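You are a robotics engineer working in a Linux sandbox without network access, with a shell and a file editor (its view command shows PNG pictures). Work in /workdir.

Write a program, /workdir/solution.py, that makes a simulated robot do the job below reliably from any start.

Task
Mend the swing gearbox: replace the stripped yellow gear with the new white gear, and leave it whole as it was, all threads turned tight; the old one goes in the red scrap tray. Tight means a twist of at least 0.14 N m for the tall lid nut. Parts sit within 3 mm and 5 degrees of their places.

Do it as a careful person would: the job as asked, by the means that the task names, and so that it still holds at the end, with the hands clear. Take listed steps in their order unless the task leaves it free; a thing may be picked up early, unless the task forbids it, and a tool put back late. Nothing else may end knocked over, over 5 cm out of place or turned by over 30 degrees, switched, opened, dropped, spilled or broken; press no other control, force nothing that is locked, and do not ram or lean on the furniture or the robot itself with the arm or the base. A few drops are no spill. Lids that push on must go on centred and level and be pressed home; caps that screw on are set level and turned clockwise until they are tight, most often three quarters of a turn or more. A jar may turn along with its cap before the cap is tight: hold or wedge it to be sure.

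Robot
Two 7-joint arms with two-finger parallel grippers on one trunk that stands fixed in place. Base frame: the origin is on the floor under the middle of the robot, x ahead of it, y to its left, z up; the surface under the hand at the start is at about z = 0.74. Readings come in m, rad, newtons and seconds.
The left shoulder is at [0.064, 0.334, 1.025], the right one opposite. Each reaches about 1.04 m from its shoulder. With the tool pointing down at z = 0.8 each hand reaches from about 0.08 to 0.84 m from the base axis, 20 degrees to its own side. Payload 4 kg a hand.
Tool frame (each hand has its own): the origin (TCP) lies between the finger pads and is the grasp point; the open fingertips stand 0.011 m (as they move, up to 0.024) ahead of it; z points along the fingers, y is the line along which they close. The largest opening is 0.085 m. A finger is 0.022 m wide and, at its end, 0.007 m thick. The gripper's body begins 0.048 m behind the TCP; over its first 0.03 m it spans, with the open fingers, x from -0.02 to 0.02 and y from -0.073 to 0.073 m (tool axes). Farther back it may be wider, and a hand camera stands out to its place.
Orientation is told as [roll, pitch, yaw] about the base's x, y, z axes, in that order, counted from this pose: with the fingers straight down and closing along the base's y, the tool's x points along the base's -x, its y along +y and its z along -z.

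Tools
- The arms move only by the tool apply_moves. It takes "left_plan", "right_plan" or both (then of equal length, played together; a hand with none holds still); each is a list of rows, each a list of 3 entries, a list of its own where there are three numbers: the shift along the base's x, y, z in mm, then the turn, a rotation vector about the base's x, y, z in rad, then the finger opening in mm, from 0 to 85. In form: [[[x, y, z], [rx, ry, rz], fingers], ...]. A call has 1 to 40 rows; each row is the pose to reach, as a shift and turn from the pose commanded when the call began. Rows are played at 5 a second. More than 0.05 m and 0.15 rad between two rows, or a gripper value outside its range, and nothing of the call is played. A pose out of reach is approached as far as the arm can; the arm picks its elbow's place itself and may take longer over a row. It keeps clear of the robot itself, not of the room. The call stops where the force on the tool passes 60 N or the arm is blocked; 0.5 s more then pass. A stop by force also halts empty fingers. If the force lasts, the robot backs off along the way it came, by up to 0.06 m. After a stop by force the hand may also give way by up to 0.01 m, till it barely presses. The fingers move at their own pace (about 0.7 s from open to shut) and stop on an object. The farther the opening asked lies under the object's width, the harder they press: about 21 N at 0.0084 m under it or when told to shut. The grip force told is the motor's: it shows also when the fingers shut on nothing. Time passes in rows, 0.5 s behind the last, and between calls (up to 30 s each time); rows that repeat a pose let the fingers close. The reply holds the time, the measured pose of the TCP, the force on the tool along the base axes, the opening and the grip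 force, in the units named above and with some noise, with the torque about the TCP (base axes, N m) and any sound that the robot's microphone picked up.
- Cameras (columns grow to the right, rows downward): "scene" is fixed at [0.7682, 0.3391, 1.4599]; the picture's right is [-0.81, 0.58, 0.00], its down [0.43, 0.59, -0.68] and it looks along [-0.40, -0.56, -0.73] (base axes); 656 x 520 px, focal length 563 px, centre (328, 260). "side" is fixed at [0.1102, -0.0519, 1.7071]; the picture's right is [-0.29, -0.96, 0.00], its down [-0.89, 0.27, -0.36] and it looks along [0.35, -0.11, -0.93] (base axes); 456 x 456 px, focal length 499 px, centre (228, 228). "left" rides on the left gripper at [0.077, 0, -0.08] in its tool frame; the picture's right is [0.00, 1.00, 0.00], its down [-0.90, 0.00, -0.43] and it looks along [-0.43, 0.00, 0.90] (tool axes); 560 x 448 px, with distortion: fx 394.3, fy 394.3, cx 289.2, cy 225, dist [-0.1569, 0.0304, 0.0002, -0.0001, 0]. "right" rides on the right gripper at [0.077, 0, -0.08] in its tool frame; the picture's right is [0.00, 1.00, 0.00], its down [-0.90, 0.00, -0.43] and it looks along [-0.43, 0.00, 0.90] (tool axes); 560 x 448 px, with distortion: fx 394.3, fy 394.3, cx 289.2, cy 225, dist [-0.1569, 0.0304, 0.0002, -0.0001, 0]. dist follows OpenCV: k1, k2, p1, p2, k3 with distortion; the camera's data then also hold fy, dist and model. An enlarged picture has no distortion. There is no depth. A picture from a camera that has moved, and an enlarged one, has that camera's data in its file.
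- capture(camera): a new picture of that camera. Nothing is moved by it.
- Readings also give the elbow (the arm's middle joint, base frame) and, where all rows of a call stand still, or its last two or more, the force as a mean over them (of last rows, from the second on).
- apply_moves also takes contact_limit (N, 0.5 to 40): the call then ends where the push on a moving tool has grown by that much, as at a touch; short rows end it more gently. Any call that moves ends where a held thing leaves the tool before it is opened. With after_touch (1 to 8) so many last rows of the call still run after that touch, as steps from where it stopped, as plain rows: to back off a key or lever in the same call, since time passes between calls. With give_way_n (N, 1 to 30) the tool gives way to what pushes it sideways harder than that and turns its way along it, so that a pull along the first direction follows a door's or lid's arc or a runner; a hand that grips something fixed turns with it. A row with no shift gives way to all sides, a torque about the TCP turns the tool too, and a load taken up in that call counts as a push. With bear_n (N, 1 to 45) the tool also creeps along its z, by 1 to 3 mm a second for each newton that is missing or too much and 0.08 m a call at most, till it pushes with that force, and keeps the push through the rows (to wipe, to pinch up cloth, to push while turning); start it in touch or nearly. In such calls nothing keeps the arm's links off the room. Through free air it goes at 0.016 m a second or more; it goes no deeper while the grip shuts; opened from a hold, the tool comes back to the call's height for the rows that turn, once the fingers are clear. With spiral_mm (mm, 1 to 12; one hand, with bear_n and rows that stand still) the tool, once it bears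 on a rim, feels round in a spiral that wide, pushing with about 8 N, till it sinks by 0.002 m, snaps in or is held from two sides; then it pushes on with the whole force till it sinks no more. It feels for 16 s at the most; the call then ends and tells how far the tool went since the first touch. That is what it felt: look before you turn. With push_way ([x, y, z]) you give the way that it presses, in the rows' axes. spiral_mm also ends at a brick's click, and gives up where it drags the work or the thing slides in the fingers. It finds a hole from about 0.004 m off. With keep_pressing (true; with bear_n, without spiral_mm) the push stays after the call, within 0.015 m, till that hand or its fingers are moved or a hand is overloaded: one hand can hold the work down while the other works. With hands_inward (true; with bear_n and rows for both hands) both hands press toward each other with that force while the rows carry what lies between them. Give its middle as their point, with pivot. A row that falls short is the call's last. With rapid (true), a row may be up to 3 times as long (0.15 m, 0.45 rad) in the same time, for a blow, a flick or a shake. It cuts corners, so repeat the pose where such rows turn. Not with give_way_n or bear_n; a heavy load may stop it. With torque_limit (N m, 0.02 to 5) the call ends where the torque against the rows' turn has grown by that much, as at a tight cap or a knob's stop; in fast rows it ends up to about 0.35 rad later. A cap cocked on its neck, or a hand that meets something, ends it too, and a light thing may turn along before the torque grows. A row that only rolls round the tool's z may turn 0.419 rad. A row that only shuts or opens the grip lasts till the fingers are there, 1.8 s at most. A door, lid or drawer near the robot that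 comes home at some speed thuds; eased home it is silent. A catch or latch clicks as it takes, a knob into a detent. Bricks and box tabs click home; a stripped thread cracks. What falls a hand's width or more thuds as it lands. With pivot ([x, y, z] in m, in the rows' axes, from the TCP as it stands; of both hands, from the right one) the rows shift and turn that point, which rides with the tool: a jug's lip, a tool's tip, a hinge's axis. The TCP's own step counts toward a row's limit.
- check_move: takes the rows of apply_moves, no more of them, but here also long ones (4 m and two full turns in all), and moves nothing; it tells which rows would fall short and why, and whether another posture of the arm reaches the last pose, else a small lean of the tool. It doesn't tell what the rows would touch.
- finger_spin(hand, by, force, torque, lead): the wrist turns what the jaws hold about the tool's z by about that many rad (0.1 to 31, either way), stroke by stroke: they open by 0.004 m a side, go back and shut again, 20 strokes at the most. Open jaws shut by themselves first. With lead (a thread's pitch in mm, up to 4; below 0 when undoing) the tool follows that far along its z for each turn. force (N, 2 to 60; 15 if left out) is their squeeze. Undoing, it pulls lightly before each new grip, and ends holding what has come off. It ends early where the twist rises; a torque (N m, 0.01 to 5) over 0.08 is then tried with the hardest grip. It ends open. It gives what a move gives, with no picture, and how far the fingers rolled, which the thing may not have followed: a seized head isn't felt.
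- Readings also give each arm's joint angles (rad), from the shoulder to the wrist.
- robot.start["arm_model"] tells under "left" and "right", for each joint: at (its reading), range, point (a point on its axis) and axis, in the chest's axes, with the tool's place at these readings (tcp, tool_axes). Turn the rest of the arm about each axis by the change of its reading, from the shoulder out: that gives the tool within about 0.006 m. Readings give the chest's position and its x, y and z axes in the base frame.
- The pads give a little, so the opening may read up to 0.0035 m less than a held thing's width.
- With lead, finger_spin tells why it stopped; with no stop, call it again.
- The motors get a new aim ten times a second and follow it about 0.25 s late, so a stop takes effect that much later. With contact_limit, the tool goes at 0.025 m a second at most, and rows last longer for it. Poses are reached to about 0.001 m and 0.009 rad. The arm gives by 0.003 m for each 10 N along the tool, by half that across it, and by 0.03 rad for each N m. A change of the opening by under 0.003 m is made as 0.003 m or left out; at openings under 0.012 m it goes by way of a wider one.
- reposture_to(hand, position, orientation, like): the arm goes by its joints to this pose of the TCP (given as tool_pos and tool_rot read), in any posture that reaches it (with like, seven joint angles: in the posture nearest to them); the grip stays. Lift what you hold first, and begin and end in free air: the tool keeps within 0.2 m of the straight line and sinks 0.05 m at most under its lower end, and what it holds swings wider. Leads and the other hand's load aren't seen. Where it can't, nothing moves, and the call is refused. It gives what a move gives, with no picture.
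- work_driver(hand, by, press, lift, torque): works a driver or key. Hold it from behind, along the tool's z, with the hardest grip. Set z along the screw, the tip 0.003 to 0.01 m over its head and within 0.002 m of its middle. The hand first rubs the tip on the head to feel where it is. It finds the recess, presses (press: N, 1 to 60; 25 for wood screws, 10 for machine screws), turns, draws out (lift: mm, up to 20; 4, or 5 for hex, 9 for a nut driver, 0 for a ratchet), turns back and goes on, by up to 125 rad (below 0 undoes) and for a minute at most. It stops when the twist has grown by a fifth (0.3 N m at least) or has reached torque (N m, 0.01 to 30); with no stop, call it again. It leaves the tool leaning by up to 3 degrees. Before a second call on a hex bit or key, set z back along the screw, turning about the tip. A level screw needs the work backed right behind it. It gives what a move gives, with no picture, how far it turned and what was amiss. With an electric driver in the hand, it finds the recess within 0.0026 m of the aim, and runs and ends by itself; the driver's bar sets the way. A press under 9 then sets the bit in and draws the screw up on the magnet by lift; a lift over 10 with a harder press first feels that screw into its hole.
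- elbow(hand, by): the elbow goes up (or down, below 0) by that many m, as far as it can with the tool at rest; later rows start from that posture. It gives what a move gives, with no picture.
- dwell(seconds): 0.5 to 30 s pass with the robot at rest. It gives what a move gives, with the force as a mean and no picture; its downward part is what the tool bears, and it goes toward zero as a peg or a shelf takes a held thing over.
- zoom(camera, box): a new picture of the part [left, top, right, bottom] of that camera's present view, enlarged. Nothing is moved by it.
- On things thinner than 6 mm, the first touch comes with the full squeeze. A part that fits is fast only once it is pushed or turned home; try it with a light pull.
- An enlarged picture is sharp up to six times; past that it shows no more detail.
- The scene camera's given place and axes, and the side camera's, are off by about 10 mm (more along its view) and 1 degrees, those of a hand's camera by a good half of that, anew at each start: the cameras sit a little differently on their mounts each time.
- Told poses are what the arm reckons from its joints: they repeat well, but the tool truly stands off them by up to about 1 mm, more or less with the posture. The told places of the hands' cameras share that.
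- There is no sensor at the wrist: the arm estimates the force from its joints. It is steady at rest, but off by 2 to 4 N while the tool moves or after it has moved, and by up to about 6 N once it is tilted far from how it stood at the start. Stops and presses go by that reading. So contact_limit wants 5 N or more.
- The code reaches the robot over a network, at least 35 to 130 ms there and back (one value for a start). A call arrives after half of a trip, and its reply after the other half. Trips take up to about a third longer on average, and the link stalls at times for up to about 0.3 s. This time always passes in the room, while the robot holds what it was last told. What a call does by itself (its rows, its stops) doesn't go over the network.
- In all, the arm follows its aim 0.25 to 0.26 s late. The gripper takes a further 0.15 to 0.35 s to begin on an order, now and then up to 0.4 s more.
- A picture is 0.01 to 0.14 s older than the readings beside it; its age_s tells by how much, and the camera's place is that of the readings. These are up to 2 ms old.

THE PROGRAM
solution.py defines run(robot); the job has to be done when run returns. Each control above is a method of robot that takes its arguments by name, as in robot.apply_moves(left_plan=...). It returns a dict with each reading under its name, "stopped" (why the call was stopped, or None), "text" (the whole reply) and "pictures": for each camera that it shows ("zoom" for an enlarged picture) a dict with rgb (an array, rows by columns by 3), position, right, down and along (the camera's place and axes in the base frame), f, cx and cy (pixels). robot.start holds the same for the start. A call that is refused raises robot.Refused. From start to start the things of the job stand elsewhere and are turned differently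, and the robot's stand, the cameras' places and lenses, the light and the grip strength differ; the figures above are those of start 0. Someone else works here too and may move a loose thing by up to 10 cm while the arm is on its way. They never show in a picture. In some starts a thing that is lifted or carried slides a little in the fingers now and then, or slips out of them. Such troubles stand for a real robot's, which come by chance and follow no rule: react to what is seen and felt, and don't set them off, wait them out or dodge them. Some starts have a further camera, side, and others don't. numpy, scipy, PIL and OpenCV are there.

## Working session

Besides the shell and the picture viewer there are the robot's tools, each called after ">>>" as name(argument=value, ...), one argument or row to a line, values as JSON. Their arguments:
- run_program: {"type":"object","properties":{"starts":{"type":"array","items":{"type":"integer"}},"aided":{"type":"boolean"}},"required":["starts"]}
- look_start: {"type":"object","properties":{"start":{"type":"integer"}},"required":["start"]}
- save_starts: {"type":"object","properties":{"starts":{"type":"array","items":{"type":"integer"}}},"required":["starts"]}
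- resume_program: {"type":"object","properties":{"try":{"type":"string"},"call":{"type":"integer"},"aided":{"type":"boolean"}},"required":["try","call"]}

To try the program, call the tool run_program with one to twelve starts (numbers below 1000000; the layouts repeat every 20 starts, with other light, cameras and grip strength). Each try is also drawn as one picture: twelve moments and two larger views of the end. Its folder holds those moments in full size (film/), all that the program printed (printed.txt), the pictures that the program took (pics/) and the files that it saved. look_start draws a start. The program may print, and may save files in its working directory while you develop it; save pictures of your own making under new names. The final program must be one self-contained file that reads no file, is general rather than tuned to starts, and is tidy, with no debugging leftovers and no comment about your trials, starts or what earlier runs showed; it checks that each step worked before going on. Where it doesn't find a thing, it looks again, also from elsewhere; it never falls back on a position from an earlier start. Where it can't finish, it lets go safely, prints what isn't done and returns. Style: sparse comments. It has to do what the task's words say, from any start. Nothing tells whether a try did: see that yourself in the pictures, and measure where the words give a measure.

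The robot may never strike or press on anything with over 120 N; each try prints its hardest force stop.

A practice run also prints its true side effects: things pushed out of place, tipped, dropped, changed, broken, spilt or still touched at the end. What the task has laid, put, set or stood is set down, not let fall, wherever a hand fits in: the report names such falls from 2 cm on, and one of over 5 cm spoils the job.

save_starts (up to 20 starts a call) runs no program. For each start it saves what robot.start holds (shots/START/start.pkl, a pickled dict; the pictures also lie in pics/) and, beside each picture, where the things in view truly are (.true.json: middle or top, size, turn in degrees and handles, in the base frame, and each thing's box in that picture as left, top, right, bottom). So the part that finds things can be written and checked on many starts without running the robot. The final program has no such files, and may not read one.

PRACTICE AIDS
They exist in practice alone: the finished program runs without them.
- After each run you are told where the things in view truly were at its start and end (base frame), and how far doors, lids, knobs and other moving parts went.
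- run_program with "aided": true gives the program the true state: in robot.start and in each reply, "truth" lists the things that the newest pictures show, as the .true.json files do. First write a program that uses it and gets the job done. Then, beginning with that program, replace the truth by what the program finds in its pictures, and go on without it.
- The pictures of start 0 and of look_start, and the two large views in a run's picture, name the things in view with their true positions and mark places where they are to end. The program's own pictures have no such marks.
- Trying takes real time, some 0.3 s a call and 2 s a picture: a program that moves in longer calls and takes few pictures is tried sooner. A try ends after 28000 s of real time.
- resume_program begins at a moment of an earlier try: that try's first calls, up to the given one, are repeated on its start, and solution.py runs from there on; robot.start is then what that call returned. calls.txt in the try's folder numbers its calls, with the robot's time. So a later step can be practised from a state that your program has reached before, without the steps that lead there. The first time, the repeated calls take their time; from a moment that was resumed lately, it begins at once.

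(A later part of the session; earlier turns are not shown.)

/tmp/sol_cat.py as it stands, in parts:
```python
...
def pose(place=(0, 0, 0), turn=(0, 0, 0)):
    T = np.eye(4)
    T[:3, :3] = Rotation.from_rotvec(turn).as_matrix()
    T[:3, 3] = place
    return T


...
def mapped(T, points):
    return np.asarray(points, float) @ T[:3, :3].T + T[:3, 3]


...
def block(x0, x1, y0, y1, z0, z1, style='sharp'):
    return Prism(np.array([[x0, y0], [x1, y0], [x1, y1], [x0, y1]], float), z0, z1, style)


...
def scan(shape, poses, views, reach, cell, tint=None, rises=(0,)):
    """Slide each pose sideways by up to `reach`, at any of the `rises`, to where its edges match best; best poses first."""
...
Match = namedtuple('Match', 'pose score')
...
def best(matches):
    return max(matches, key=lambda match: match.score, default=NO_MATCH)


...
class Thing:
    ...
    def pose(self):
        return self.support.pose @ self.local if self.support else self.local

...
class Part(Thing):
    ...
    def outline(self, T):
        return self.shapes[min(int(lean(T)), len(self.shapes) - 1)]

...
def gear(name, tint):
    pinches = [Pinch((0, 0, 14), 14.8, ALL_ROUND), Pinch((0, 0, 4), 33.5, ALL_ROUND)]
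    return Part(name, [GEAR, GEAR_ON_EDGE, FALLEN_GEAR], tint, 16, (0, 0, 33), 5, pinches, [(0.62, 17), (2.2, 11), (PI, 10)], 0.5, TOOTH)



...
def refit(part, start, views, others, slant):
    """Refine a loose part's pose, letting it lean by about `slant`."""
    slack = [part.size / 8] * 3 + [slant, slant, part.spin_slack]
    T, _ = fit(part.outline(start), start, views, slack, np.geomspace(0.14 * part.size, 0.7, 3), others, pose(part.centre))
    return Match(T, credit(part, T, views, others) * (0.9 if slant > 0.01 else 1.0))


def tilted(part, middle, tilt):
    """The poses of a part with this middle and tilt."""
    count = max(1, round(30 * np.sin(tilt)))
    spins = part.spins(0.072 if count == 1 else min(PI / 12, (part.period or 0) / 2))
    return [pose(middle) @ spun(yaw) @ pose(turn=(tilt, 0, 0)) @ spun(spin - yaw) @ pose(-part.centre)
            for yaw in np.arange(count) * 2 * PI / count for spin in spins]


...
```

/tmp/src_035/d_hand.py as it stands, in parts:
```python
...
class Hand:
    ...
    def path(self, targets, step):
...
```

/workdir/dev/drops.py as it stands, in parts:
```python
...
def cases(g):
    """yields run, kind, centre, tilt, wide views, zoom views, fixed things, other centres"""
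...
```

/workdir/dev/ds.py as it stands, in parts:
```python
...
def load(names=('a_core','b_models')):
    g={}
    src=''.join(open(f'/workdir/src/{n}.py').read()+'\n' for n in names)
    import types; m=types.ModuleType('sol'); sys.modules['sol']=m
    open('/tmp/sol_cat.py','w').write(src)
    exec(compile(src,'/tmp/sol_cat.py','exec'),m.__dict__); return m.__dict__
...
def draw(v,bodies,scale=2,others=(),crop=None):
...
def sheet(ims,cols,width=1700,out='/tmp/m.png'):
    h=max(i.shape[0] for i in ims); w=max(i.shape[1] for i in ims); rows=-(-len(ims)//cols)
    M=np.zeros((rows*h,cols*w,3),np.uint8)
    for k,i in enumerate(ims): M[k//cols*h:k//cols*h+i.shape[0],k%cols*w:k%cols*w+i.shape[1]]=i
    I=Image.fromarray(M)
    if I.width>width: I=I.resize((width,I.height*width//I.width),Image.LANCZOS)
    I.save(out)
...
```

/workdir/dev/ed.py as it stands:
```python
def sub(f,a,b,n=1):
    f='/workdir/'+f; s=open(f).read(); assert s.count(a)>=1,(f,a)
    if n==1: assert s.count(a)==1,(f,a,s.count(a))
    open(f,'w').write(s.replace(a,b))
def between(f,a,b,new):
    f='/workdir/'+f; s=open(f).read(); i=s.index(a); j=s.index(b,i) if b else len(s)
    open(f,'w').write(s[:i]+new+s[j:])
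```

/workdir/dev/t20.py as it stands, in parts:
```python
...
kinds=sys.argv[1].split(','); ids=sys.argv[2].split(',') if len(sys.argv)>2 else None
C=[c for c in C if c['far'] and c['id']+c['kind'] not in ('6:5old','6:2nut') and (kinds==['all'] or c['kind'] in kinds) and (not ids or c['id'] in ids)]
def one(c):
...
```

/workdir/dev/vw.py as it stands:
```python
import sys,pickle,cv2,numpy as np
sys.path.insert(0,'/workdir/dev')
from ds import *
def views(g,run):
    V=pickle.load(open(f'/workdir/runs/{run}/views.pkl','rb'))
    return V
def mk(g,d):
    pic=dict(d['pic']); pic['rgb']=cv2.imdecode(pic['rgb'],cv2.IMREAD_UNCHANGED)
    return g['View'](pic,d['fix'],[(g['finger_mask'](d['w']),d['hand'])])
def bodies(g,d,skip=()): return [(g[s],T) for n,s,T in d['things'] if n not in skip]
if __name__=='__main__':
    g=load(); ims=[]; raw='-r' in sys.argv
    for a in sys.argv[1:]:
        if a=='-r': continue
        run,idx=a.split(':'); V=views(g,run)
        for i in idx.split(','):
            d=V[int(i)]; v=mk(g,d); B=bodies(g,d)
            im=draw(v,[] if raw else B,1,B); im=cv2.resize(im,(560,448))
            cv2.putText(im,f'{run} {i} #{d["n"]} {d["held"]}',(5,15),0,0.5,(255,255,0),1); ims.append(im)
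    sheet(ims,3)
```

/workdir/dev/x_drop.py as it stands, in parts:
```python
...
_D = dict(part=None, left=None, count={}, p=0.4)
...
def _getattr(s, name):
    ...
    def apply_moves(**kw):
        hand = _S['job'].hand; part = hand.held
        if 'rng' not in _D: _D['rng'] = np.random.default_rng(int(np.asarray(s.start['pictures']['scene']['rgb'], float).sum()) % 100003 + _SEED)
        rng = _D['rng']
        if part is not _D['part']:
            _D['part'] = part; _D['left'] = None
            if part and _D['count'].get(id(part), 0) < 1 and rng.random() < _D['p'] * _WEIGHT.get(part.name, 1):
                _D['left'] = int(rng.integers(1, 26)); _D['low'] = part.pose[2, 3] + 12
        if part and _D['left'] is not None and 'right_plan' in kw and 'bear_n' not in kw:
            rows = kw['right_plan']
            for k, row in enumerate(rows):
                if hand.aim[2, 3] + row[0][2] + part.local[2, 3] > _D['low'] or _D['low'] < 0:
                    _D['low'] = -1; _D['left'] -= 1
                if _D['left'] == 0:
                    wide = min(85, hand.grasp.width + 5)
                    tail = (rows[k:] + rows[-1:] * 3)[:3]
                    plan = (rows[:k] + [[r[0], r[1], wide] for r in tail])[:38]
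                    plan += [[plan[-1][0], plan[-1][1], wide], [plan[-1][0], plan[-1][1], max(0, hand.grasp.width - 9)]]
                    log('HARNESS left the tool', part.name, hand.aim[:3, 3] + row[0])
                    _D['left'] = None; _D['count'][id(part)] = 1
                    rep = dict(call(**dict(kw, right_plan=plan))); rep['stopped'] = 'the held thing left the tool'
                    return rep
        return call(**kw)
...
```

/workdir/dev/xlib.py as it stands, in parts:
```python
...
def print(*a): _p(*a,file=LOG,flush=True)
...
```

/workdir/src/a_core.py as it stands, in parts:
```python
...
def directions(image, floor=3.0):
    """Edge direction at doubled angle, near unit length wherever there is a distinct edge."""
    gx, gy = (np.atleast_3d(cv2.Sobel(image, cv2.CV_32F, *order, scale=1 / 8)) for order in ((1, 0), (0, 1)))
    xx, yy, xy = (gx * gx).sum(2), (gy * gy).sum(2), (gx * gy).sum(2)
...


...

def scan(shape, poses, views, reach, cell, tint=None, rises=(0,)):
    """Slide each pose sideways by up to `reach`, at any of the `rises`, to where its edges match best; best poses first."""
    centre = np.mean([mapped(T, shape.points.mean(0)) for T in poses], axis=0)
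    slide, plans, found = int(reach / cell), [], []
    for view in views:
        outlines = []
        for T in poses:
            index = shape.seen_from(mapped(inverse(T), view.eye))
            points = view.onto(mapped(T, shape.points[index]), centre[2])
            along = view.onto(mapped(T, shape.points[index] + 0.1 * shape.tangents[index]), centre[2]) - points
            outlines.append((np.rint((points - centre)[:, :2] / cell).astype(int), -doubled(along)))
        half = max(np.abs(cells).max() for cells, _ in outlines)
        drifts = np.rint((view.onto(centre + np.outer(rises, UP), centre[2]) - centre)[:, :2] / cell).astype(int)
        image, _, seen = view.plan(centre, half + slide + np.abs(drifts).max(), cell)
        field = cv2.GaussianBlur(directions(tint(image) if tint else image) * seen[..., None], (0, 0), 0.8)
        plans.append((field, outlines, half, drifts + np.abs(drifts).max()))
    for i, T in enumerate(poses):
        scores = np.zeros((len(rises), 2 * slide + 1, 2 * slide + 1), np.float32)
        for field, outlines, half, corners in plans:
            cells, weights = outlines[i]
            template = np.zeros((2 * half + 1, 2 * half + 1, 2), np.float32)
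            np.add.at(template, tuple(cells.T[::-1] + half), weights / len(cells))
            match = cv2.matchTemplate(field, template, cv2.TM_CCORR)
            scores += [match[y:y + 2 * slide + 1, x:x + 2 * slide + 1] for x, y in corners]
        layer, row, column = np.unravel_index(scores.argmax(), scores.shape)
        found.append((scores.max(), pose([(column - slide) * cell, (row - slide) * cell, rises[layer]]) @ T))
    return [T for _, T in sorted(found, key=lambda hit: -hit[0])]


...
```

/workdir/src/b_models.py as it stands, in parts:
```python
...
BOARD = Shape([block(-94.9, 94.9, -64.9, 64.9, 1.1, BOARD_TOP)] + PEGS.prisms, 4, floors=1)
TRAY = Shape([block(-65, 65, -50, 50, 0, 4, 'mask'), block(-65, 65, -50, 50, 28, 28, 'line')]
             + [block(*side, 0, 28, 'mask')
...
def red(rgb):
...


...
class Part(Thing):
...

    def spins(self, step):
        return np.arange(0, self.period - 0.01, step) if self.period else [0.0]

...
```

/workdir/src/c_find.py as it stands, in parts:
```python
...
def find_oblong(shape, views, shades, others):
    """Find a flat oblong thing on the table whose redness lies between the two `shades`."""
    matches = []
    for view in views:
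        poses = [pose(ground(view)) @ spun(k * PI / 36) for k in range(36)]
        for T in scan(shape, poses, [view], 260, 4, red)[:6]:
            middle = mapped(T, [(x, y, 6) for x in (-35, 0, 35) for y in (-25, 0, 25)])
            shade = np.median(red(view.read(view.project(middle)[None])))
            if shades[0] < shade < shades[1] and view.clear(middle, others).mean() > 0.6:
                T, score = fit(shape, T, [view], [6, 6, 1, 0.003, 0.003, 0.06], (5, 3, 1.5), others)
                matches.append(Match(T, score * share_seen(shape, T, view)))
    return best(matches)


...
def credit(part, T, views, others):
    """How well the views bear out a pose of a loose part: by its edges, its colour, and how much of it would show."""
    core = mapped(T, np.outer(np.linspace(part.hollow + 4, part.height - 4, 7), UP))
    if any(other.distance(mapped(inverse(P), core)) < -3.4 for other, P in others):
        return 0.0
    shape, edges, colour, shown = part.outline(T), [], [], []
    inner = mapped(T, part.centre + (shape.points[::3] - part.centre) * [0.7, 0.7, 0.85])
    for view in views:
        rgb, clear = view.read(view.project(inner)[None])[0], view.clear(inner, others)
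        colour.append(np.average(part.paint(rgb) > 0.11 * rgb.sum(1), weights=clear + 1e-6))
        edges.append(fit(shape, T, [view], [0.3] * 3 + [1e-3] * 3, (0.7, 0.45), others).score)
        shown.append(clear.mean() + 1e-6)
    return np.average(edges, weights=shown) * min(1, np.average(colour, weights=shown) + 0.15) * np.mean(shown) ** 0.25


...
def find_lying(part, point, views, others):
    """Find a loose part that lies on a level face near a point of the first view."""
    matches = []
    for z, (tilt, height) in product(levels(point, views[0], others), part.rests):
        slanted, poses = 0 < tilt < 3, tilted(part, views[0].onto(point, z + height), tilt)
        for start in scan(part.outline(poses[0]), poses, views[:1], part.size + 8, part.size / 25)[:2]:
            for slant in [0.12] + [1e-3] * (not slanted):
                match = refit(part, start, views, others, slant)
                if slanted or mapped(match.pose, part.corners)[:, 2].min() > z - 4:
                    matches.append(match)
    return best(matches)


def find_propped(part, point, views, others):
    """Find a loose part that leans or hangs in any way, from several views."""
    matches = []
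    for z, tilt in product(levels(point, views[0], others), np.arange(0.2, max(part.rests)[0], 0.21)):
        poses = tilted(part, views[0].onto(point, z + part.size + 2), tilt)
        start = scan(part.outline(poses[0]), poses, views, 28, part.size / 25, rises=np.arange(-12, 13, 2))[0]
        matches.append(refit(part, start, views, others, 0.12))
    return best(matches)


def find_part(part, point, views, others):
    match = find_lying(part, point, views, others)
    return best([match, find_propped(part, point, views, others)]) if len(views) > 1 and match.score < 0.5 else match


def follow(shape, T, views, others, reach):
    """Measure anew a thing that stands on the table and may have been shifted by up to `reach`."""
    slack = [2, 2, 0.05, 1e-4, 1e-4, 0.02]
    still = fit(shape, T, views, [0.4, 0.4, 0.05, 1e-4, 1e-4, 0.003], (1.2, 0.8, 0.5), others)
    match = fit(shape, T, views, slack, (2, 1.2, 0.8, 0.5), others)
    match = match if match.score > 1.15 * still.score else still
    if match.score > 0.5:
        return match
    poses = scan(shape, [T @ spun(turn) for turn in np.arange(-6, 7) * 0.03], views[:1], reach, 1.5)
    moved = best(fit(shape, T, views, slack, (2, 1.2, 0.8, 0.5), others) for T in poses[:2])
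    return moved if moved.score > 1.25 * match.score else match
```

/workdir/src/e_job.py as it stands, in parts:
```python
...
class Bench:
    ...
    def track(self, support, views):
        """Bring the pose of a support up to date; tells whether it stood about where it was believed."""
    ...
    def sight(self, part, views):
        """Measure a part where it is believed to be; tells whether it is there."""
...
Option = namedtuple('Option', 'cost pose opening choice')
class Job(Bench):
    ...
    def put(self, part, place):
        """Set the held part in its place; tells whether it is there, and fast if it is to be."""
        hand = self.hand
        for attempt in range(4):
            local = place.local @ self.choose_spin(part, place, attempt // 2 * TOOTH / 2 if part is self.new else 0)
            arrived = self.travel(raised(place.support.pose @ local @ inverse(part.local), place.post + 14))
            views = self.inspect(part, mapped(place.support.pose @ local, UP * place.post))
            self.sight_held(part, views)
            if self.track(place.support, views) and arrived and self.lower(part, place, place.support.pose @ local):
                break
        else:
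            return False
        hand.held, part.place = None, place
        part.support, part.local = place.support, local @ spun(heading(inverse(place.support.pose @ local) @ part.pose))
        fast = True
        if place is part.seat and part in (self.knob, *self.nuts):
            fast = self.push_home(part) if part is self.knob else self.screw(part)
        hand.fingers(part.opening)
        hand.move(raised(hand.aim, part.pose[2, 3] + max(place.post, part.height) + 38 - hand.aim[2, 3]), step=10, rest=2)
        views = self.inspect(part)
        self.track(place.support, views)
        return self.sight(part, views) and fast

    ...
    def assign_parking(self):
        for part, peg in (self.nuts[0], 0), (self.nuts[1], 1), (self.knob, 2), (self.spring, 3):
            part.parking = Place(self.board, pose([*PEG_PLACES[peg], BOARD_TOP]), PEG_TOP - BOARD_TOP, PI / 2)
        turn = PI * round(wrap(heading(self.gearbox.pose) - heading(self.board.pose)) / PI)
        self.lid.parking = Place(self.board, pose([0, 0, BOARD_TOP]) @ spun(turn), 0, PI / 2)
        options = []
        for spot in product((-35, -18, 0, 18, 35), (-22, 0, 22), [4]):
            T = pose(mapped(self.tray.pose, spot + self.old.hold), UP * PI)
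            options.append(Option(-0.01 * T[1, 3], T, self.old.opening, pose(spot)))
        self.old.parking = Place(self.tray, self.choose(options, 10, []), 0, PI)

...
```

View /tmp/m.png

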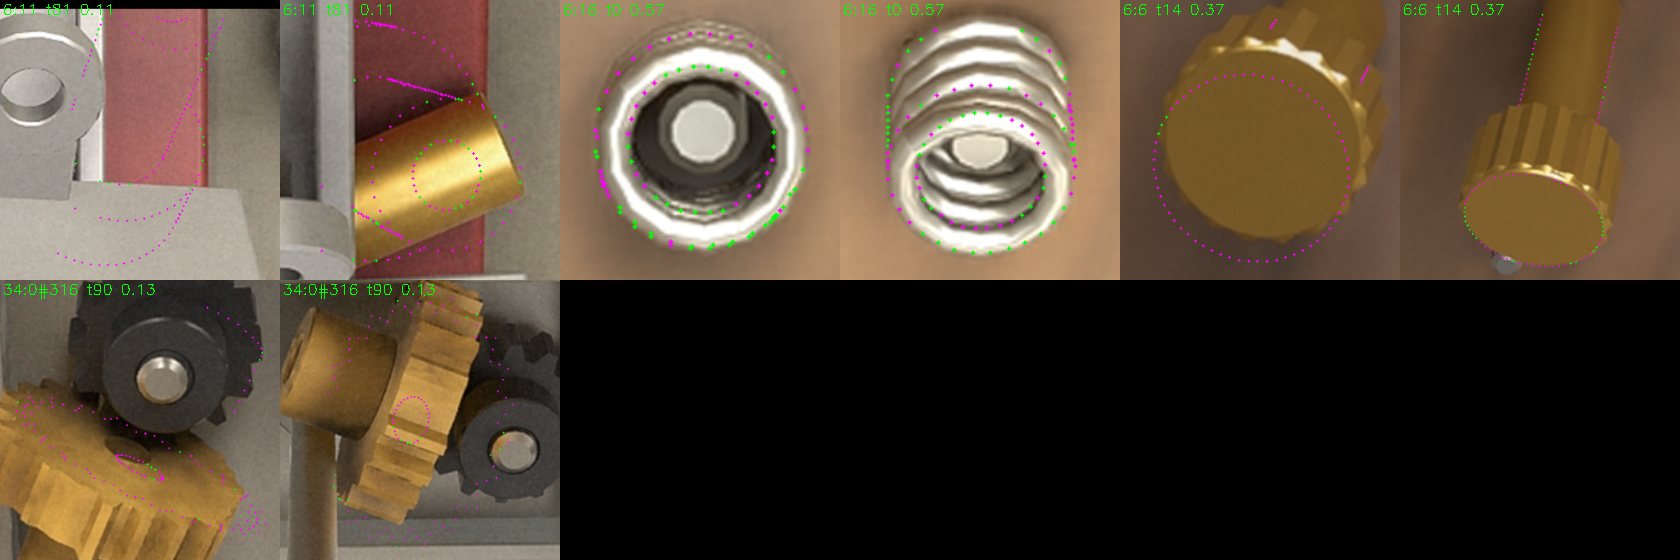

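```bash
cd /workdir; cat > dev/t22.py <<'E'
import sys,time; sys.path.insert(0,'/workdir/dev')
from vw import *
g=load(('a_core','b_models','c_find')); globals().update({k:v for k,v in g.items() if k not in ('views','draw','__name__')})
C=pickle.load(open('/tmp/cases.pkl','rb')); c=[c for c in C if c['id']=='34:0#316'][0]
p=gear('o',yellow); others=[(g[s],T) for s,T in c['others']]; near=[mk(g,d) for d in c['near']]
R=[]
for tilt in (1.25,1.46,1.67,1.88):
    poses=tilted(p,c['c'],tilt)
    for k,st in enumerate(scan(p.outline(poses[0]),poses,near,28,p.size/25,rises=np.arange(-12,13,2))[:3]):
        m=refit(p,st,near,others,0.12); R.append(m)
        print(tilt,k,'%.2f'%m.score,(mapped(st,p.centre)-c['c']).round(1),st[:3,2].round(2),(mapped(m.pose,p.centre)-c['c']).round(1),m.pose[:3,2].round(2))
M=[refit(p,T,near,others,0.12) for T in tilted(p,c['c'],1.57) if T[1,2]>0.8]
m=best(M); print('%.2f'%m.score,(mapped(m.pose,p.centre)-c['c']).round(1),m.pose[:3,2].round(2))
sheet([draw(v,[(p.outline(m.pose),m.pose)],2,others,500) for v in near],3)
E
OMP_NUM_THREADS=1 python3 dev/t22.py
```

```text
1.25 0 0.00 [19.2 26.9 -8. ] [ 0.   -0.95  0.32] [19.2 26.6 -7.9] [ 0.02 -0.95  0.31]
1.25 1 0.00 [19.2 26.9 -8. ] [ 0.   -0.95  0.32] [19.2 26.7 -7.8] [ 0.01 -0.95  0.31]
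1.25 2 0.07 [ 6.4 19.8  0. ] [-0.21 -0.93  0.32] [ 6.3 19.7  0.3] [-0.2  -0.93  0.31]
1.46 0 0.05 [-25.6  -3.2 -12. ] [ 0.99 -0.1   0.11] [-25.8  -3.2 -12.3] [ 0.99 -0.1   0.1 ]
1.46 1 0.05 [-26.2  -3.2 -12. ] [ 0.99 -0.1   0.11] [-26.3  -3.4 -12.3] [ 0.99 -0.08  0.1 ]
1.46 2 0.05 [-26.2  -4.5 -12. ] [0.99 0.1  0.11] [-26.3  -4.3 -11.8] [0.99 0.1  0.1 ]
1.67 0 0.09 [-17.9   1.9  -8. ] [ 0.99  0.1  -0.1 ] [-18.3   2.1  -9. ] [ 0.99  0.07 -0.1 ]
1.67 1 0.10 [-18.6   1.9 -10. ] [ 0.99  0.1  -0.1 ] [-18.8   2.3 -10. ] [ 0.99  0.07 -0.1 ]
1.67 2 0.10 [-17.3  -8.3 -12. ] [ 0.99 -0.1  -0.1 ] [-17.6  -8.8 -12.9] [ 0.99 -0.1  -0.08]
1.88 0 0.08 [-17.3   3.2  -4. ] [ 0.95 -0.05 -0.3 ] [-17.6   3.4  -3.9] [ 0.95 -0.05 -0.31]
1.88 1 0.08 [-17.3   7.   -4. ] [ 0.95 -0.05 -0.3 ] [-17.8   7.1  -4.7] [ 0.95 -0.05 -0.31]
1.88 2 0.08 [-16.    5.8  -4. ] [ 0.94  0.15 -0.3 ] [-16.3   5.9  -4.4] [ 0.94  0.15 -0.32]
0.46 [0.1 0.6 0.9] [ 0.39  0.92 -0.01]
```

View /tmp/m.png

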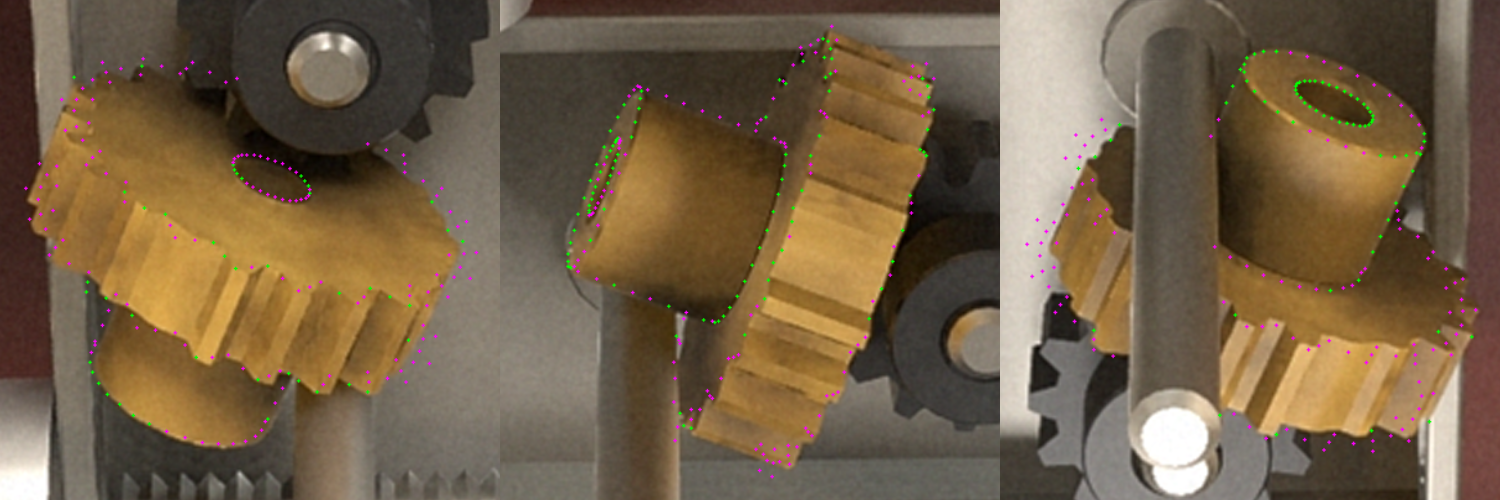

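```bash
cd /workdir; python3 - <<'E'
import sys; sys.path.insert(0,'/workdir/dev')
from ed import *
f='src/a_core.py'
sub(f,"cell, tint=None, rises=(0,)):","cell, trace=directions, rises=(0,)):")
sub(f,"directions(tint(image) if tint else image)","trace(image)")
f='src/c_find.py'
sub(f,"260, 4, red)[:6]","260, 4, lambda image: directions(red(image)))[:6]")
sub(f,"part.paint(rgb) > 0.11 * rgb.sum(1)","part.coloured(rgb)")
sub(f,"part.size + 8, part.size / 25)[:2]","part.size + 8, part.size / 25, part.trace)[:2]")
sub(f,"part.size / 25, rises=np.arange(-12, 13, 2))","part.size / 25, part.trace, np.arange(-12, 13, 2))")
sub(f,"if len(views) > 1 and match.score < 0.5 else match","if match.score < (0.5 if len(views) > 1 else 0.3) else match")
f='src/b_models.py'
sub(f,"    def spins(self, step):",'''    def coloured(self, rgb):
        return self.paint(rgb) > 0.11 * rgb.sum(-1)

    def trace(self, image):
        """The directions of the edges in a picture, weakened away from the part's colour."""
        near = cv2.dilate(self.coloured(image).astype(np.float32), np.ones((5, 5)))
        return directions(image) * (0.2 + 0.8 * near[..., None])

    def spins(self, step):''')
sub('dev/t20.py',"('6:5old','6:2nut')","('6:5old','6:2nut','6:11nut')")
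E
export OMP_NUM_THREADS=1 OPENBLAS_NUM_THREADS=1; time python3 dev/t20.py knob,nut,spring,old,new;  time python3 dev/t20.py lid
```

```text
BAD 6:14 spring t90 z754: far 0.42 t93 [1 2 0] | near 0.43 t82 [ 0.9 -1.3  4.2] 0+3s
ok  6:14 nut t81 z756: far 0.30 t177 [ 1 -1  2] | near 0.42 t79 [ 0.6  0.9 -1. ] 1+6s
BAD 6:16 spring t0 z758: far 0.52 t0 [-1 -1  0] | near 0.57 t12 [-0.9  0.3 -1.3] 0+4s
ok  6:3 nut t13 z773: far 0.25 t0 [ 2  2 -3] | near 0.39 t13 [-2.  -0.1 -2.4] 3+6s
ok  6:6 nut t83 z749: far 0.51 t81 [ 0  1 -1] | near 0.36 t81 [0.6 1.  0. ] 0+3s
BAD 6:6 nut t14 z773: far 0.49 t8 [1 3 0] | near 0.37 t14 [ 0.8  4.3 -3.3] 1+6s
ok  6:6 knob t180 z764: far 0.47 t177 [0 2 1] | near 0.41 t178 [-0.4  2.5  1.8] 0+6s
good 70 of 73 sure 66 wrong&sure 2 mean time 3.3
ok  6:11 lid t43 z790: far 0.56 t109 [-14  28  -8] | near 0.26 t38 [0.7 1.3 0. ] 35+35s
good 18 of 18 sure 17 wrong&sure 0 mean time 28.4
real	2m3.443s
user	3m58.589s
sys	0m0.330s

real	4m19.299s
user	8m28.997s
sys	0m0.216s
```

View /tmp/m.png

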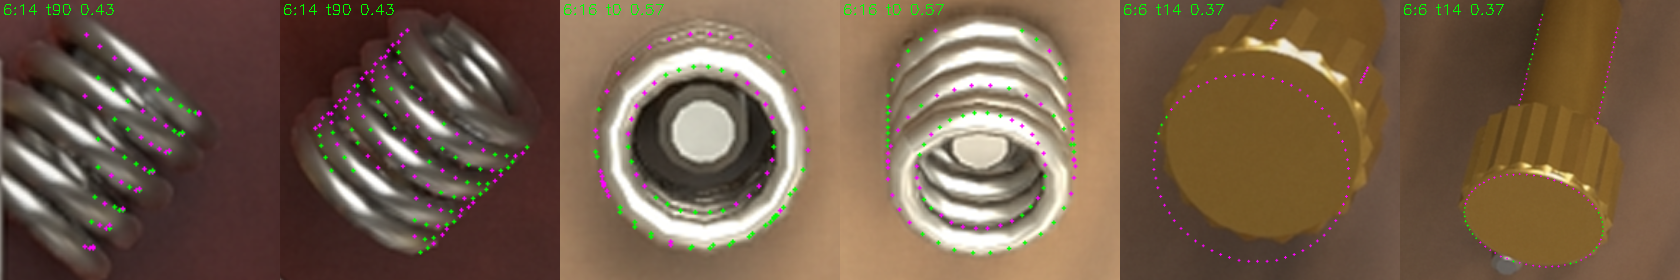

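```bash
cd /workdir; python3 - <<'E'
import sys; sys.path.insert(0,'/workdir/dev')
from ed import *
f='src/c_find.py'
sub(f,"poses, views, 28, part.size / 25","poses, views, part.size + 12, part.size / 25")
between(f,"def find_part(","def follow(",'''def find_part(part, point, views, others):
    lying = find_lying(part, point, views, others)
    if lying.score > (0.5 if len(views) > 1 else 0.3):
        return lying
    T, score = find_propped(part, point, views, others)
    return best([lying, Match(T, 0.92 * score)])


''')
f='src/b_models.py'
sub(f,"block(-65, 65, -50, 50, 28, 28, 'line')]","block(-65, 65, -50, 50, 28, 28, 'line'), block(-62, 62, -47, 47, 28, 28, 'line')]")
f='src/e_job.py'
sub(f,"Option(-0.01 * T[1, 3], T,","Option(0.006 * np.hypot(*spot[:2]) - 0.01 * T[1, 3], T,")
sub(f,"product((-35, -18, 0, 18, 35), (-22, 0, 22), [4])","product((-32, -16, 0, 16, 32), (-20, 0, 20), [4])")
sub(f,"""        self.track(place.support, views)
        return self.sight(part, views) and fast""","""        if place.post:
            self.track(place.support, views)
        return self.sight(part, views) and fast""")
sub('dev/x_drop.py',"""                if hand.aim[2, 3] + row[0][2] + part.local[2, 3] > _D['low'] or _D['low'] < 0:
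                    _D['low'] = -1; _D['left'] -= 1
""","""                if hand.aim[2, 3] + row[0][2] + part.local[2, 3] > _D['low'] or _D['low'] < 0:
                    _D['low'] = -1; _D['left'] -= 1
                    if _NEAR:
                        d = np.hypot(*(hand.aim[:2, 3] + row[0][:2] - _S['job'].gearbox.pose[:2, 3]))
                        _D['left'] = 0 if d < 75 and hand.aim[2, 3] + row[0][2] + part.local[2, 3] > 860 and rng.random() < (0.5 if d > 2 else 0.12) else 5
""")
open('dev/x_drop.py','a').write("_NEAR = False\n")
E
(cat dev/x_drop.py; echo "_NEAR = True; _SEED = 1; _D['p'] = 0.45; _WEIGHT = {'lid nut': 0.4, 'knob': 0.6}") > dev/x_near.py; dev/build.sh dev/x_near.py
```

```text
1532 solution.py
```

>>> run_program(
  starts=[0,7,9,11,13,16,12,14],
  aided=true,
)

```text
start 0: the program ran to its end; ended at 965 s after 388 calls; force stops 0; side effects: gb worn gear was dropped, not set down; picture: runs/036_start0/film.png
truly, at the start (base frame, m): new white gear middle [0.273, -0.125, 0.75], turned -86.0 degrees; gearbox lid middle [0.39, -0.157, 0.816], turned -90.0 degrees; tall lid nut middle [0.39, -0.108, 0.822], turned -90.0 degrees; tall lid nut middle [0.39, -0.206, 0.822], turned -90.0 degrees; blue swing knob middle [0.39, -0.15, 0.851], turned -90.0 degrees; scrap top [0.413, -0.335, 0.744], turned -109.0 degrees; red scrap tray middle [0.413, -0.335, 0.754], turned -109.0 degrees; table fan motor middle [0.439, -0.147, 0.795], turned -90.0 degrees; gearbox parts board middle [0.355, 0.035, 0.75], turned -90.0 degrees; gearbox leaflet middle [0.683, -0.016, 0.873], turned -89.0 degrees
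truly, at the end (base frame, m): black crank gear middle [0.39, -0.177, 0.8], turned -90.0 degrees; new white gear middle [0.273, -0.125, 0.75], turned -86.0 degrees; clutch spring middle [0.293, 0.001, 0.758], turned -90.0 degrees; gearbox lid middle [0.355, 0.028, 0.77], turned -90.0 degrees; tall lid nut middle [0.416, 0.077, 0.772], turned -66.0 degrees; tall lid nut middle [0.416, -0.007, 0.772], turned -66.0 degrees; blue swing knob middle [0.293, 0.069, 0.764], turned -169.0 degrees; stripped yellow gear middle [0.468, -0.181, 0.76], turned -108.0 degrees; scrap top [0.413, -0.335, 0.744], turned -109.0 degrees; table fan motor middle [0.439, -0.147, 0.795], turned -90.0 degrees; gearbox parts board middle [0.355, 0.035, 0.75], turned -90.0 degrees; red scrap tray middle [0.413, -0.335, 0.754], turned -109.0 degrees; gearbox leaflet middle [0.683, -0.016, 0.873], turned -89.0 degrees; red work shorts middle [0.437, 0.395, 0.767], its own corners (two of the hem, then the upper outer ends) [[0.48, 0.357, 0.741], [0.475, 0.484, 0.741], [0.477, 0.425, 0.753], [0.526, 0.395, 0.741]], the middle of its top edge [0.461, 0.536, 0.774], 24% lying open
Stopped: the old gear could not be taken. Not done: take off the old gear, fit the new gear, fit the spring, fit the lid, fit the lid nut, fit the lid nut, fit the knob
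t=965 elbow -0.54 calls 388

start 7: the program ran to its end; ended at 2727 s after 1033 calls; force stops 0; side effects: none; picture: runs/036_start7/film.png
truly, at the start (base frame, m): new white gear middle [0.311, -0.121, 0.75], turned -99.0 degrees; gearbox lid middle [0.39, -0.157, 0.816], turned -90.0 degrees; tall lid nut middle [0.39, -0.108, 0.822], turned -90.0 degrees; tall lid nut middle [0.39, -0.206, 0.822], turned -90.0 degrees; blue swing knob middle [0.39, -0.15, 0.851], turned -90.0 degrees; scrap top [0.396, -0.326, 0.744], turned -127.0 degrees; red scrap tray middle [0.396, -0.326, 0.754], turned -127.0 degrees; gearbox leaflet middle [0.731, -0.103, 0.873], turned -92.0 degrees; table fan motor middle [0.439, -0.147, 0.795], turned -90.0 degrees; gearbox parts board middle [0.355, 0.035, 0.75], turned -90.0 degrees
truly, at the end (base frame, m): black crank gear middle [0.39, -0.177, 0.8], turned -90.0 degrees; new white gear middle [0.324, -0.141, 0.751], turned -179.0 degrees; clutch spring middle [0.293, 0.002, 0.758], turned -64.0 degrees; gearbox lid middle [0.355, 0.03, 0.77], turned -90.0 degrees; tall lid nut middle [0.416, 0.078, 0.772], turned -66.0 degrees; tall lid nut middle [0.417, -0.006, 0.772], turned -57.0 degrees; blue swing knob middle [0.293, 0.069, 0.764], turned -169.0 degrees; stripped yellow gear middle [0.397, -0.325, 0.754], turned 7.0 degrees; scrap top [0.396, -0.326, 0.744], turned -127.0 degrees; table fan motor middle [0.439, -0.147, 0.795], turned -90.0 degrees; gearbox parts board middle [0.355, 0.036, 0.75], turned -90.0 degrees; red scrap tray middle [0.396, -0.326, 0.754], turned -127.0 degrees; gearbox leaflet middle [0.731, -0.103, 0.873], turned -92.0 degrees; red work shorts middle [0.437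, 0.395, 0.767], its own corners (two of the hem, then the upper outer ends) [[0.48, 0.357, 0.741], [0.475, 0.484, 0.741], [0.478, 0.425, 0.753], [0.526, 0.395, 0.741]], the middle of its top edge [0.461, 0.536, 0.774], 24% lying open
Stopped: a place is out of reach. Not done: fit the new gear, fit the spring, fit the lid, fit the lid nut, fit the lid nut, fit the knob
t=2727 elbow -0.43 calls 1033

start 9: the program ran to its end; ended at 2871 s after 1136 calls; force stops 0; side effects: gb gear on the floor; picture: runs/036_start9/film.png
truly, at the start (base frame, m): new white gear middle [0.355, 0.016, 0.762], turned -160.0 degrees; gearbox lid middle [0.39, -0.157, 0.816], turned -90.0 degrees; tall lid nut middle [0.39, -0.108, 0.822], turned -90.0 degrees; tall lid nut middle [0.39, -0.206, 0.822], turned -90.0 degrees; blue swing knob middle [0.39, -0.15, 0.851], turned -90.0 degrees; scrap top [0.427, -0.387, 0.744], turned -61.0 degrees; gearbox parts board middle [0.348, 0.056, 0.75], turned -125.0 degrees; table fan motor middle [0.439, -0.147, 0.795], turned -90.0 degrees; red scrap tray middle [0.427, -0.387, 0.754], turned -61.0 degrees; gearbox leaflet middle [0.683, -0.196, 0.873], turned -88.0 degrees
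truly, at the end (base frame, m): black crank gear middle [0.39, -0.177, 0.8], turned -90.0 degrees; new white gear middle [0.515, -0.434, 0.011], turned 128.0 degrees; clutch spring middle [0.277, 0.064, 0.758], turned -95.0 degrees; gearbox lid middle [0.344, 0.051, 0.77], turned -125.0 degrees; tall lid nut middle [0.422, 0.056, 0.772], turned -128.0 degrees; tall lid nut middle [0.375, -0.014, 0.772], turned -139.0 degrees; blue swing knob middle [0.317, 0.12, 0.764], turned -86.0 degrees; stripped yellow gear middle [0.428, -0.387, 0.754], turned 7.0 degrees; scrap top [0.427, -0.387, 0.744], turned -61.0 degrees; table fan motor middle [0.439, -0.147, 0.795], turned -90.0 degrees; gearbox parts board middle [0.348, 0.056, 0.75], turned -125.0 degrees; gearbox leaflet middle [0.683, -0.196, 0.873], turned -88.0 degrees; red scrap tray middle [0.427, -0.387, 0.754], turned -61.0 degrees; red work shorts middle [0.437, 0.395, 0.767], its own corners (two of the hem, then the upper outer ends) [[0.48, 0.357, 0.741], [0.475, 0.484, 0.741], [0.478, 0.425, 0.753], [0.526, 0.395, 0.741]], the middle of its top edge [0.461, 0.536, 0.774], 24% lying open
Stopped: a place is out of reach. Not done: fit the new gear, fit the spring, fit the lid, fit the lid nut, fit the lid nut, fit the knob
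t=2871 elbow -0.36 calls 1136

start 11: the program ran to its end; ended at 1254 s after 532 calls; force stops 0; side effects: none; picture: runs/036_start11/film.png
truly, at the start (base frame, m): new white gear middle [0.314, -0.069, 0.75], turned -126.0 degrees; gearbox lid middle [0.39, -0.157, 0.816], turned -90.0 degrees; tall lid nut middle [0.39, -0.108, 0.822], turned -90.0 degrees; tall lid nut middle [0.39, -0.206, 0.822], turned -90.0 degrees; blue swing knob middle [0.39, -0.15, 0.851], turned -90.0 degrees; scrap top [0.379, -0.375, 0.744], turned -113.0 degrees; red scrap tray middle [0.379, -0.375, 0.754], turned -113.0 degrees; gearbox leaflet middle [0.677, -0.14, 0.873], turned -79.0 degrees; table fan motor middle [0.439, -0.147, 0.795], turned -90.0 degrees; gearbox parts board middle [0.355, 0.035, 0.75], turned -90.0 degrees
truly, at the end (base frame, m): new white gear middle [0.39, -0.15, 0.802], turned -122.0 degrees; gearbox lid middle [0.39, -0.157, 0.816], turned -90.0 degrees; tall lid nut middle [0.39, -0.108, 0.822], turned -88.0 degrees; tall lid nut middle [0.39, -0.206, 0.822], turned -88.0 degrees; blue swing knob middle [0.39, -0.15, 0.851], turned -89.0 degrees; stripped yellow gear middle [0.38, -0.375, 0.754], turned 5.0 degrees; scrap top [0.379, -0.375, 0.744], turned -113.0 degrees; table fan motor middle [0.439, -0.147, 0.795], turned -90.0 degrees; gearbox parts board middle [0.355, 0.035, 0.75], turned -90.0 degrees; gearbox leaflet middle [0.677, -0.14, 0.873], turned -79.0 degrees; red scrap tray middle [0.379, -0.375, 0.754], turned -113.0 degrees; red work shorts middle [0.437, 0.395, 0.767], its own corners (two of the hem, then the upper outer ends) [[0.48, 0.357, 0.741], [0.475, 0.484, 0.741], [0.477, 0.425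, 0.753], [0.526, 0.395, 0.741]], the middle of its top edge [0.461, 0.536, 0.774], 24% lying open
The gearbox is mended and the old gear is in the tray.
t=1254 elbow -0.34 calls 532

start 13: the program ran to its end; ended at 2088 s after 817 calls; force stops 0; side effects: none; picture: runs/036_start13/film.png
truly, at the start (base frame, m): new white gear middle [0.35, 0.063, 0.762], turned 58.0 degrees; gearbox lid middle [0.39, -0.157, 0.816], turned -90.0 degrees; tall lid nut middle [0.39, -0.108, 0.822], turned -90.0 degrees; tall lid nut middle [0.39, -0.206, 0.822], turned -90.0 degrees; blue swing knob middle [0.39, -0.15, 0.851], turned -90.0 degrees; scrap top [0.498, -0.37, 0.744], turned -100.0 degrees; table fan motor middle [0.439, -0.147, 0.795], turned -90.0 degrees; gearbox parts board middle [0.335, 0.08, 0.75], turned -123.0 degrees; red scrap tray middle [0.498, -0.37, 0.754], turned -100.0 degrees; gearbox leaflet middle [0.723, -0.171, 0.873], turned -98.0 degrees
truly, at the end (base frame, m): new white gear middle [0.39, -0.15, 0.802], turned 58.0 degrees; gearbox lid middle [0.39, -0.158, 0.816], turned -89.0 degrees; tall lid nut middle [0.39, -0.108, 0.822], turned 165.0 degrees; tall lid nut middle [0.39, -0.206, 0.822], turned 13.0 degrees; blue swing knob middle [0.39, -0.15, 0.851], turned -91.0 degrees; stripped yellow gear middle [0.499, -0.37, 0.754], turned 1.0 degrees; scrap top [0.498, -0.37, 0.744], turned -100.0 degrees; table fan motor middle [0.439, -0.147, 0.795], turned -90.0 degrees; gearbox parts board middle [0.335, 0.08, 0.75], turned -123.0 degrees; gearbox leaflet middle [0.723, -0.171, 0.873], turned -98.0 degrees; red scrap tray middle [0.498, -0.37, 0.754], turned -100.0 degrees; red work shorts middle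 [0.437, 0.395, 0.767], its own corners (two of the hem, then the upper outer ends) [[0.48, 0.357, 0.741], [0.475, 0.484, 0.741], [0.478, 0.425, 0.753], [0.526, 0.395, 0.741]], the middle of its top edge [0.461, 0.536, 0.774], 24% lying open
The gearbox is mended and the old gear is in the tray.
t=2088 elbow -0.39 calls 817

start 16: the program ran to its end; ended at 963 s after 454 calls; force stops 0; side effects: none; picture: runs/036_start16/film.png
truly, at the start (base frame, m): new white gear middle [0.405, 0.055, 0.762], turned -49.0 degrees; gearbox lid middle [0.39, -0.157, 0.816], turned -90.0 degrees; tall lid nut middle [0.39, -0.108, 0.822], turned -90.0 degrees; tall lid nut middle [0.39, -0.206, 0.822], turned -90.0 degrees; blue swing knob middle [0.39, -0.15, 0.851], turned -90.0 degrees; scrap top [0.413, -0.321, 0.744], turned -108.0 degrees; gearbox leaflet middle [0.65, -0.065, 0.873], turned -90.0 degrees; table fan motor middle [0.439, -0.147, 0.795], turned -90.0 degrees; red scrap tray middle [0.413, -0.321, 0.754], turned -108.0 degrees; gearbox parts board middle [0.359, 0.085, 0.75], turned -102.0 degrees
truly, at the end (base frame, m): new white gear middle [0.39, -0.15, 0.802], turned -57.0 degrees; gearbox lid middle [0.389, -0.157, 0.817], turned -90.0 degrees; tall lid nut middle [0.39, -0.108, 0.822], turned 16.0 degrees; tall lid nut middle [0.39, -0.206, 0.822], turned 42.0 degrees; blue swing knob middle [0.39, -0.15, 0.851], turned -90.0 degrees; stripped yellow gear middle [0.415, -0.322, 0.754], turned 9.0 degrees; scrap top [0.413, -0.321, 0.744], turned -108.0 degrees; table fan motor middle [0.439, -0.147, 0.795], turned -90.0 degrees; gearbox leaflet middle [0.65, -0.065, 0.873], turned -90.0 degrees; red scrap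 tray middle [0.413, -0.321, 0.754], turned -108.0 degrees; gearbox parts board middle [0.359, 0.085, 0.75], turned -102.0 degrees; red work shorts middle [0.437, 0.395, 0.767], its own corners (two of the hem, then the upper outer ends) [[0.48, 0.357, 0.741], [0.475, 0.484, 0.741], [0.477, 0.425, 0.753], [0.526, 0.395, 0.741]], the middle of its top edge [0.461, 0.536, 0.774], 24% lying open
The gearbox is mended and the old gear is in the tray.
t=963 elbow -0.35 calls 454

start 12: the program ran to its end; ended at 1363 s after 848 calls; force stops 0; side effects: gb spring is still touched; picture: runs/036_start12/film.png
truly, at the start (base frame, m): new white gear middle [0.297, -0.184, 0.75], turned 138.0 degrees; gearbox lid middle [0.39, -0.157, 0.816], turned -90.0 degrees; tall lid nut middle [0.39, -0.108, 0.822], turned -90.0 degrees; tall lid nut middle [0.39, -0.206, 0.822], turned -90.0 degrees; blue swing knob middle [0.39, -0.15, 0.851], turned -90.0 degrees; scrap top [0.455, -0.353, 0.744], turned -96.0 degrees; gearbox leaflet middle [0.686, -0.092, 0.873], turned -104.0 degrees; red scrap tray middle [0.455, -0.353, 0.754], turned -96.0 degrees; table fan motor middle [0.439, -0.147, 0.795], turned -90.0 degrees; gearbox parts board middle [0.355, 0.035, 0.75], turned -90.0 degrees
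truly, at the end (base frame, m): black crank gear middle [0.39, -0.177, 0.8], turned -90.0 degrees; new white gear middle [0.39, -0.15, 0.802], turned 140.0 degrees; clutch spring middle [0.4, -0.123, 1.008], turned 3.0 degrees; gearbox lid middle [0.353, 0.028, 0.77], turned -92.0 degrees; tall lid nut middle [0.417, 0.077, 0.772], turned -66.0 degrees; tall lid nut middle [0.417, -0.007, 0.772], turned -65.0 degrees; blue swing knob middle [0.292, 0.07, 0.764], turned -180.0 degrees; stripped yellow gear middle [0.455, -0.352, 0.754], turned 5.0 degrees; scrap top [0.455, -0.353, 0.744], turned -96.0 degrees; table fan motor middle [0.439, -0.147, 0.795], turned -90.0 degrees; gearbox parts board middle [0.355, 0.035, 0.75], turned -90.0 degrees; gearbox leaflet middle [0.686, -0.092, 0.873], turned -104.0 degrees; red scrap tray middle [0.455, -0.353, 0.754], turned -96.0 degrees; red work shorts middle [0.437, 0.395, 0.767], its own corners (two of the hem, then the upper outer ends) [[0.48, 0.357, 0.741], [0.475, 0.484, 0.741], [0.478, 0.425, 0.753], [0.526, 0.395, 0.741]], the middle of its top edge [0.461, 0.536, 0.774], 24% lying open
Stopped: a place is out of reach. Not done: fit the spring, fit the lid, fit the lid nut, fit the lid nut, fit the knob
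The spring could not be set down (a place is out of reach).
t=1363 elbow -0.37 calls 848

start 14: the program ran to its end; ended at 1455 s after 754 calls; force stops 0; side effects: none; picture: runs/036_start14/film.png
truly, at the start (base frame, m): new white gear middle [0.382, 0.069, 0.762], turned 91.0 degrees; gearbox lid middle [0.39, -0.157, 0.816], turned -90.0 degrees; tall lid nut middle [0.39, -0.108, 0.822], turned -90.0 degrees; tall lid nut middle [0.39, -0.206, 0.822], turned -90.0 degrees; blue swing knob middle [0.39, -0.15, 0.851], turned -90.0 degrees; scrap top [0.454, -0.355, 0.744], turned -71.0 degrees; red scrap tray middle [0.454, -0.355, 0.754], turned -71.0 degrees; gearbox parts board middle [0.473, 0.043, 0.75], turned -72.0 degrees; table fan motor middle [0.439, -0.147, 0.795], turned -90.0 degrees; gearbox leaflet middle [0.733, -0.208, 0.873], turned -87.0 degrees
truly, at the end (base frame, m): new white gear middle [0.39, -0.15, 0.802], turned 90.0 degrees; gearbox lid middle [0.391, -0.157, 0.816], turned -90.0 degrees; tall lid nut middle [0.39, -0.108, 0.822], turned 78.0 degrees; tall lid nut middle [0.39, -0.206, 0.822], turned -134.0 degrees; blue swing knob middle [0.39, -0.15, 0.851], turned -88.0 degrees; stripped yellow gear middle [0.456, -0.356, 0.754], turned -3.0 degrees; scrap top [0.454, -0.355, 0.744], turned -71.0 degrees; table fan motor middle [0.439, -0.147, 0.795], turned -90.0 degrees; gearbox parts board middle [0.473, 0.043, 0.75], turned -72.0 degrees; red scrap tray middle [0.454, -0.355, 0.754], turned -71.0 degrees; gearbox leaflet middle [0.733, -0.208, 0.873], turned -87.0 degrees; red work shorts middle [0.437, 0.395, 0.767], its own corners (two of the hem, then the upper outer ends)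 [[0.48, 0.357, 0.741], [0.475, 0.484, 0.741], [0.478, 0.425, 0.753], [0.526, 0.395, 0.741]], the middle of its top edge [0.461, 0.536, 0.774], 24% lying open
The gearbox is mended and the old gear is in the tray.
t=1455 elbow -0.34 calls 754
```

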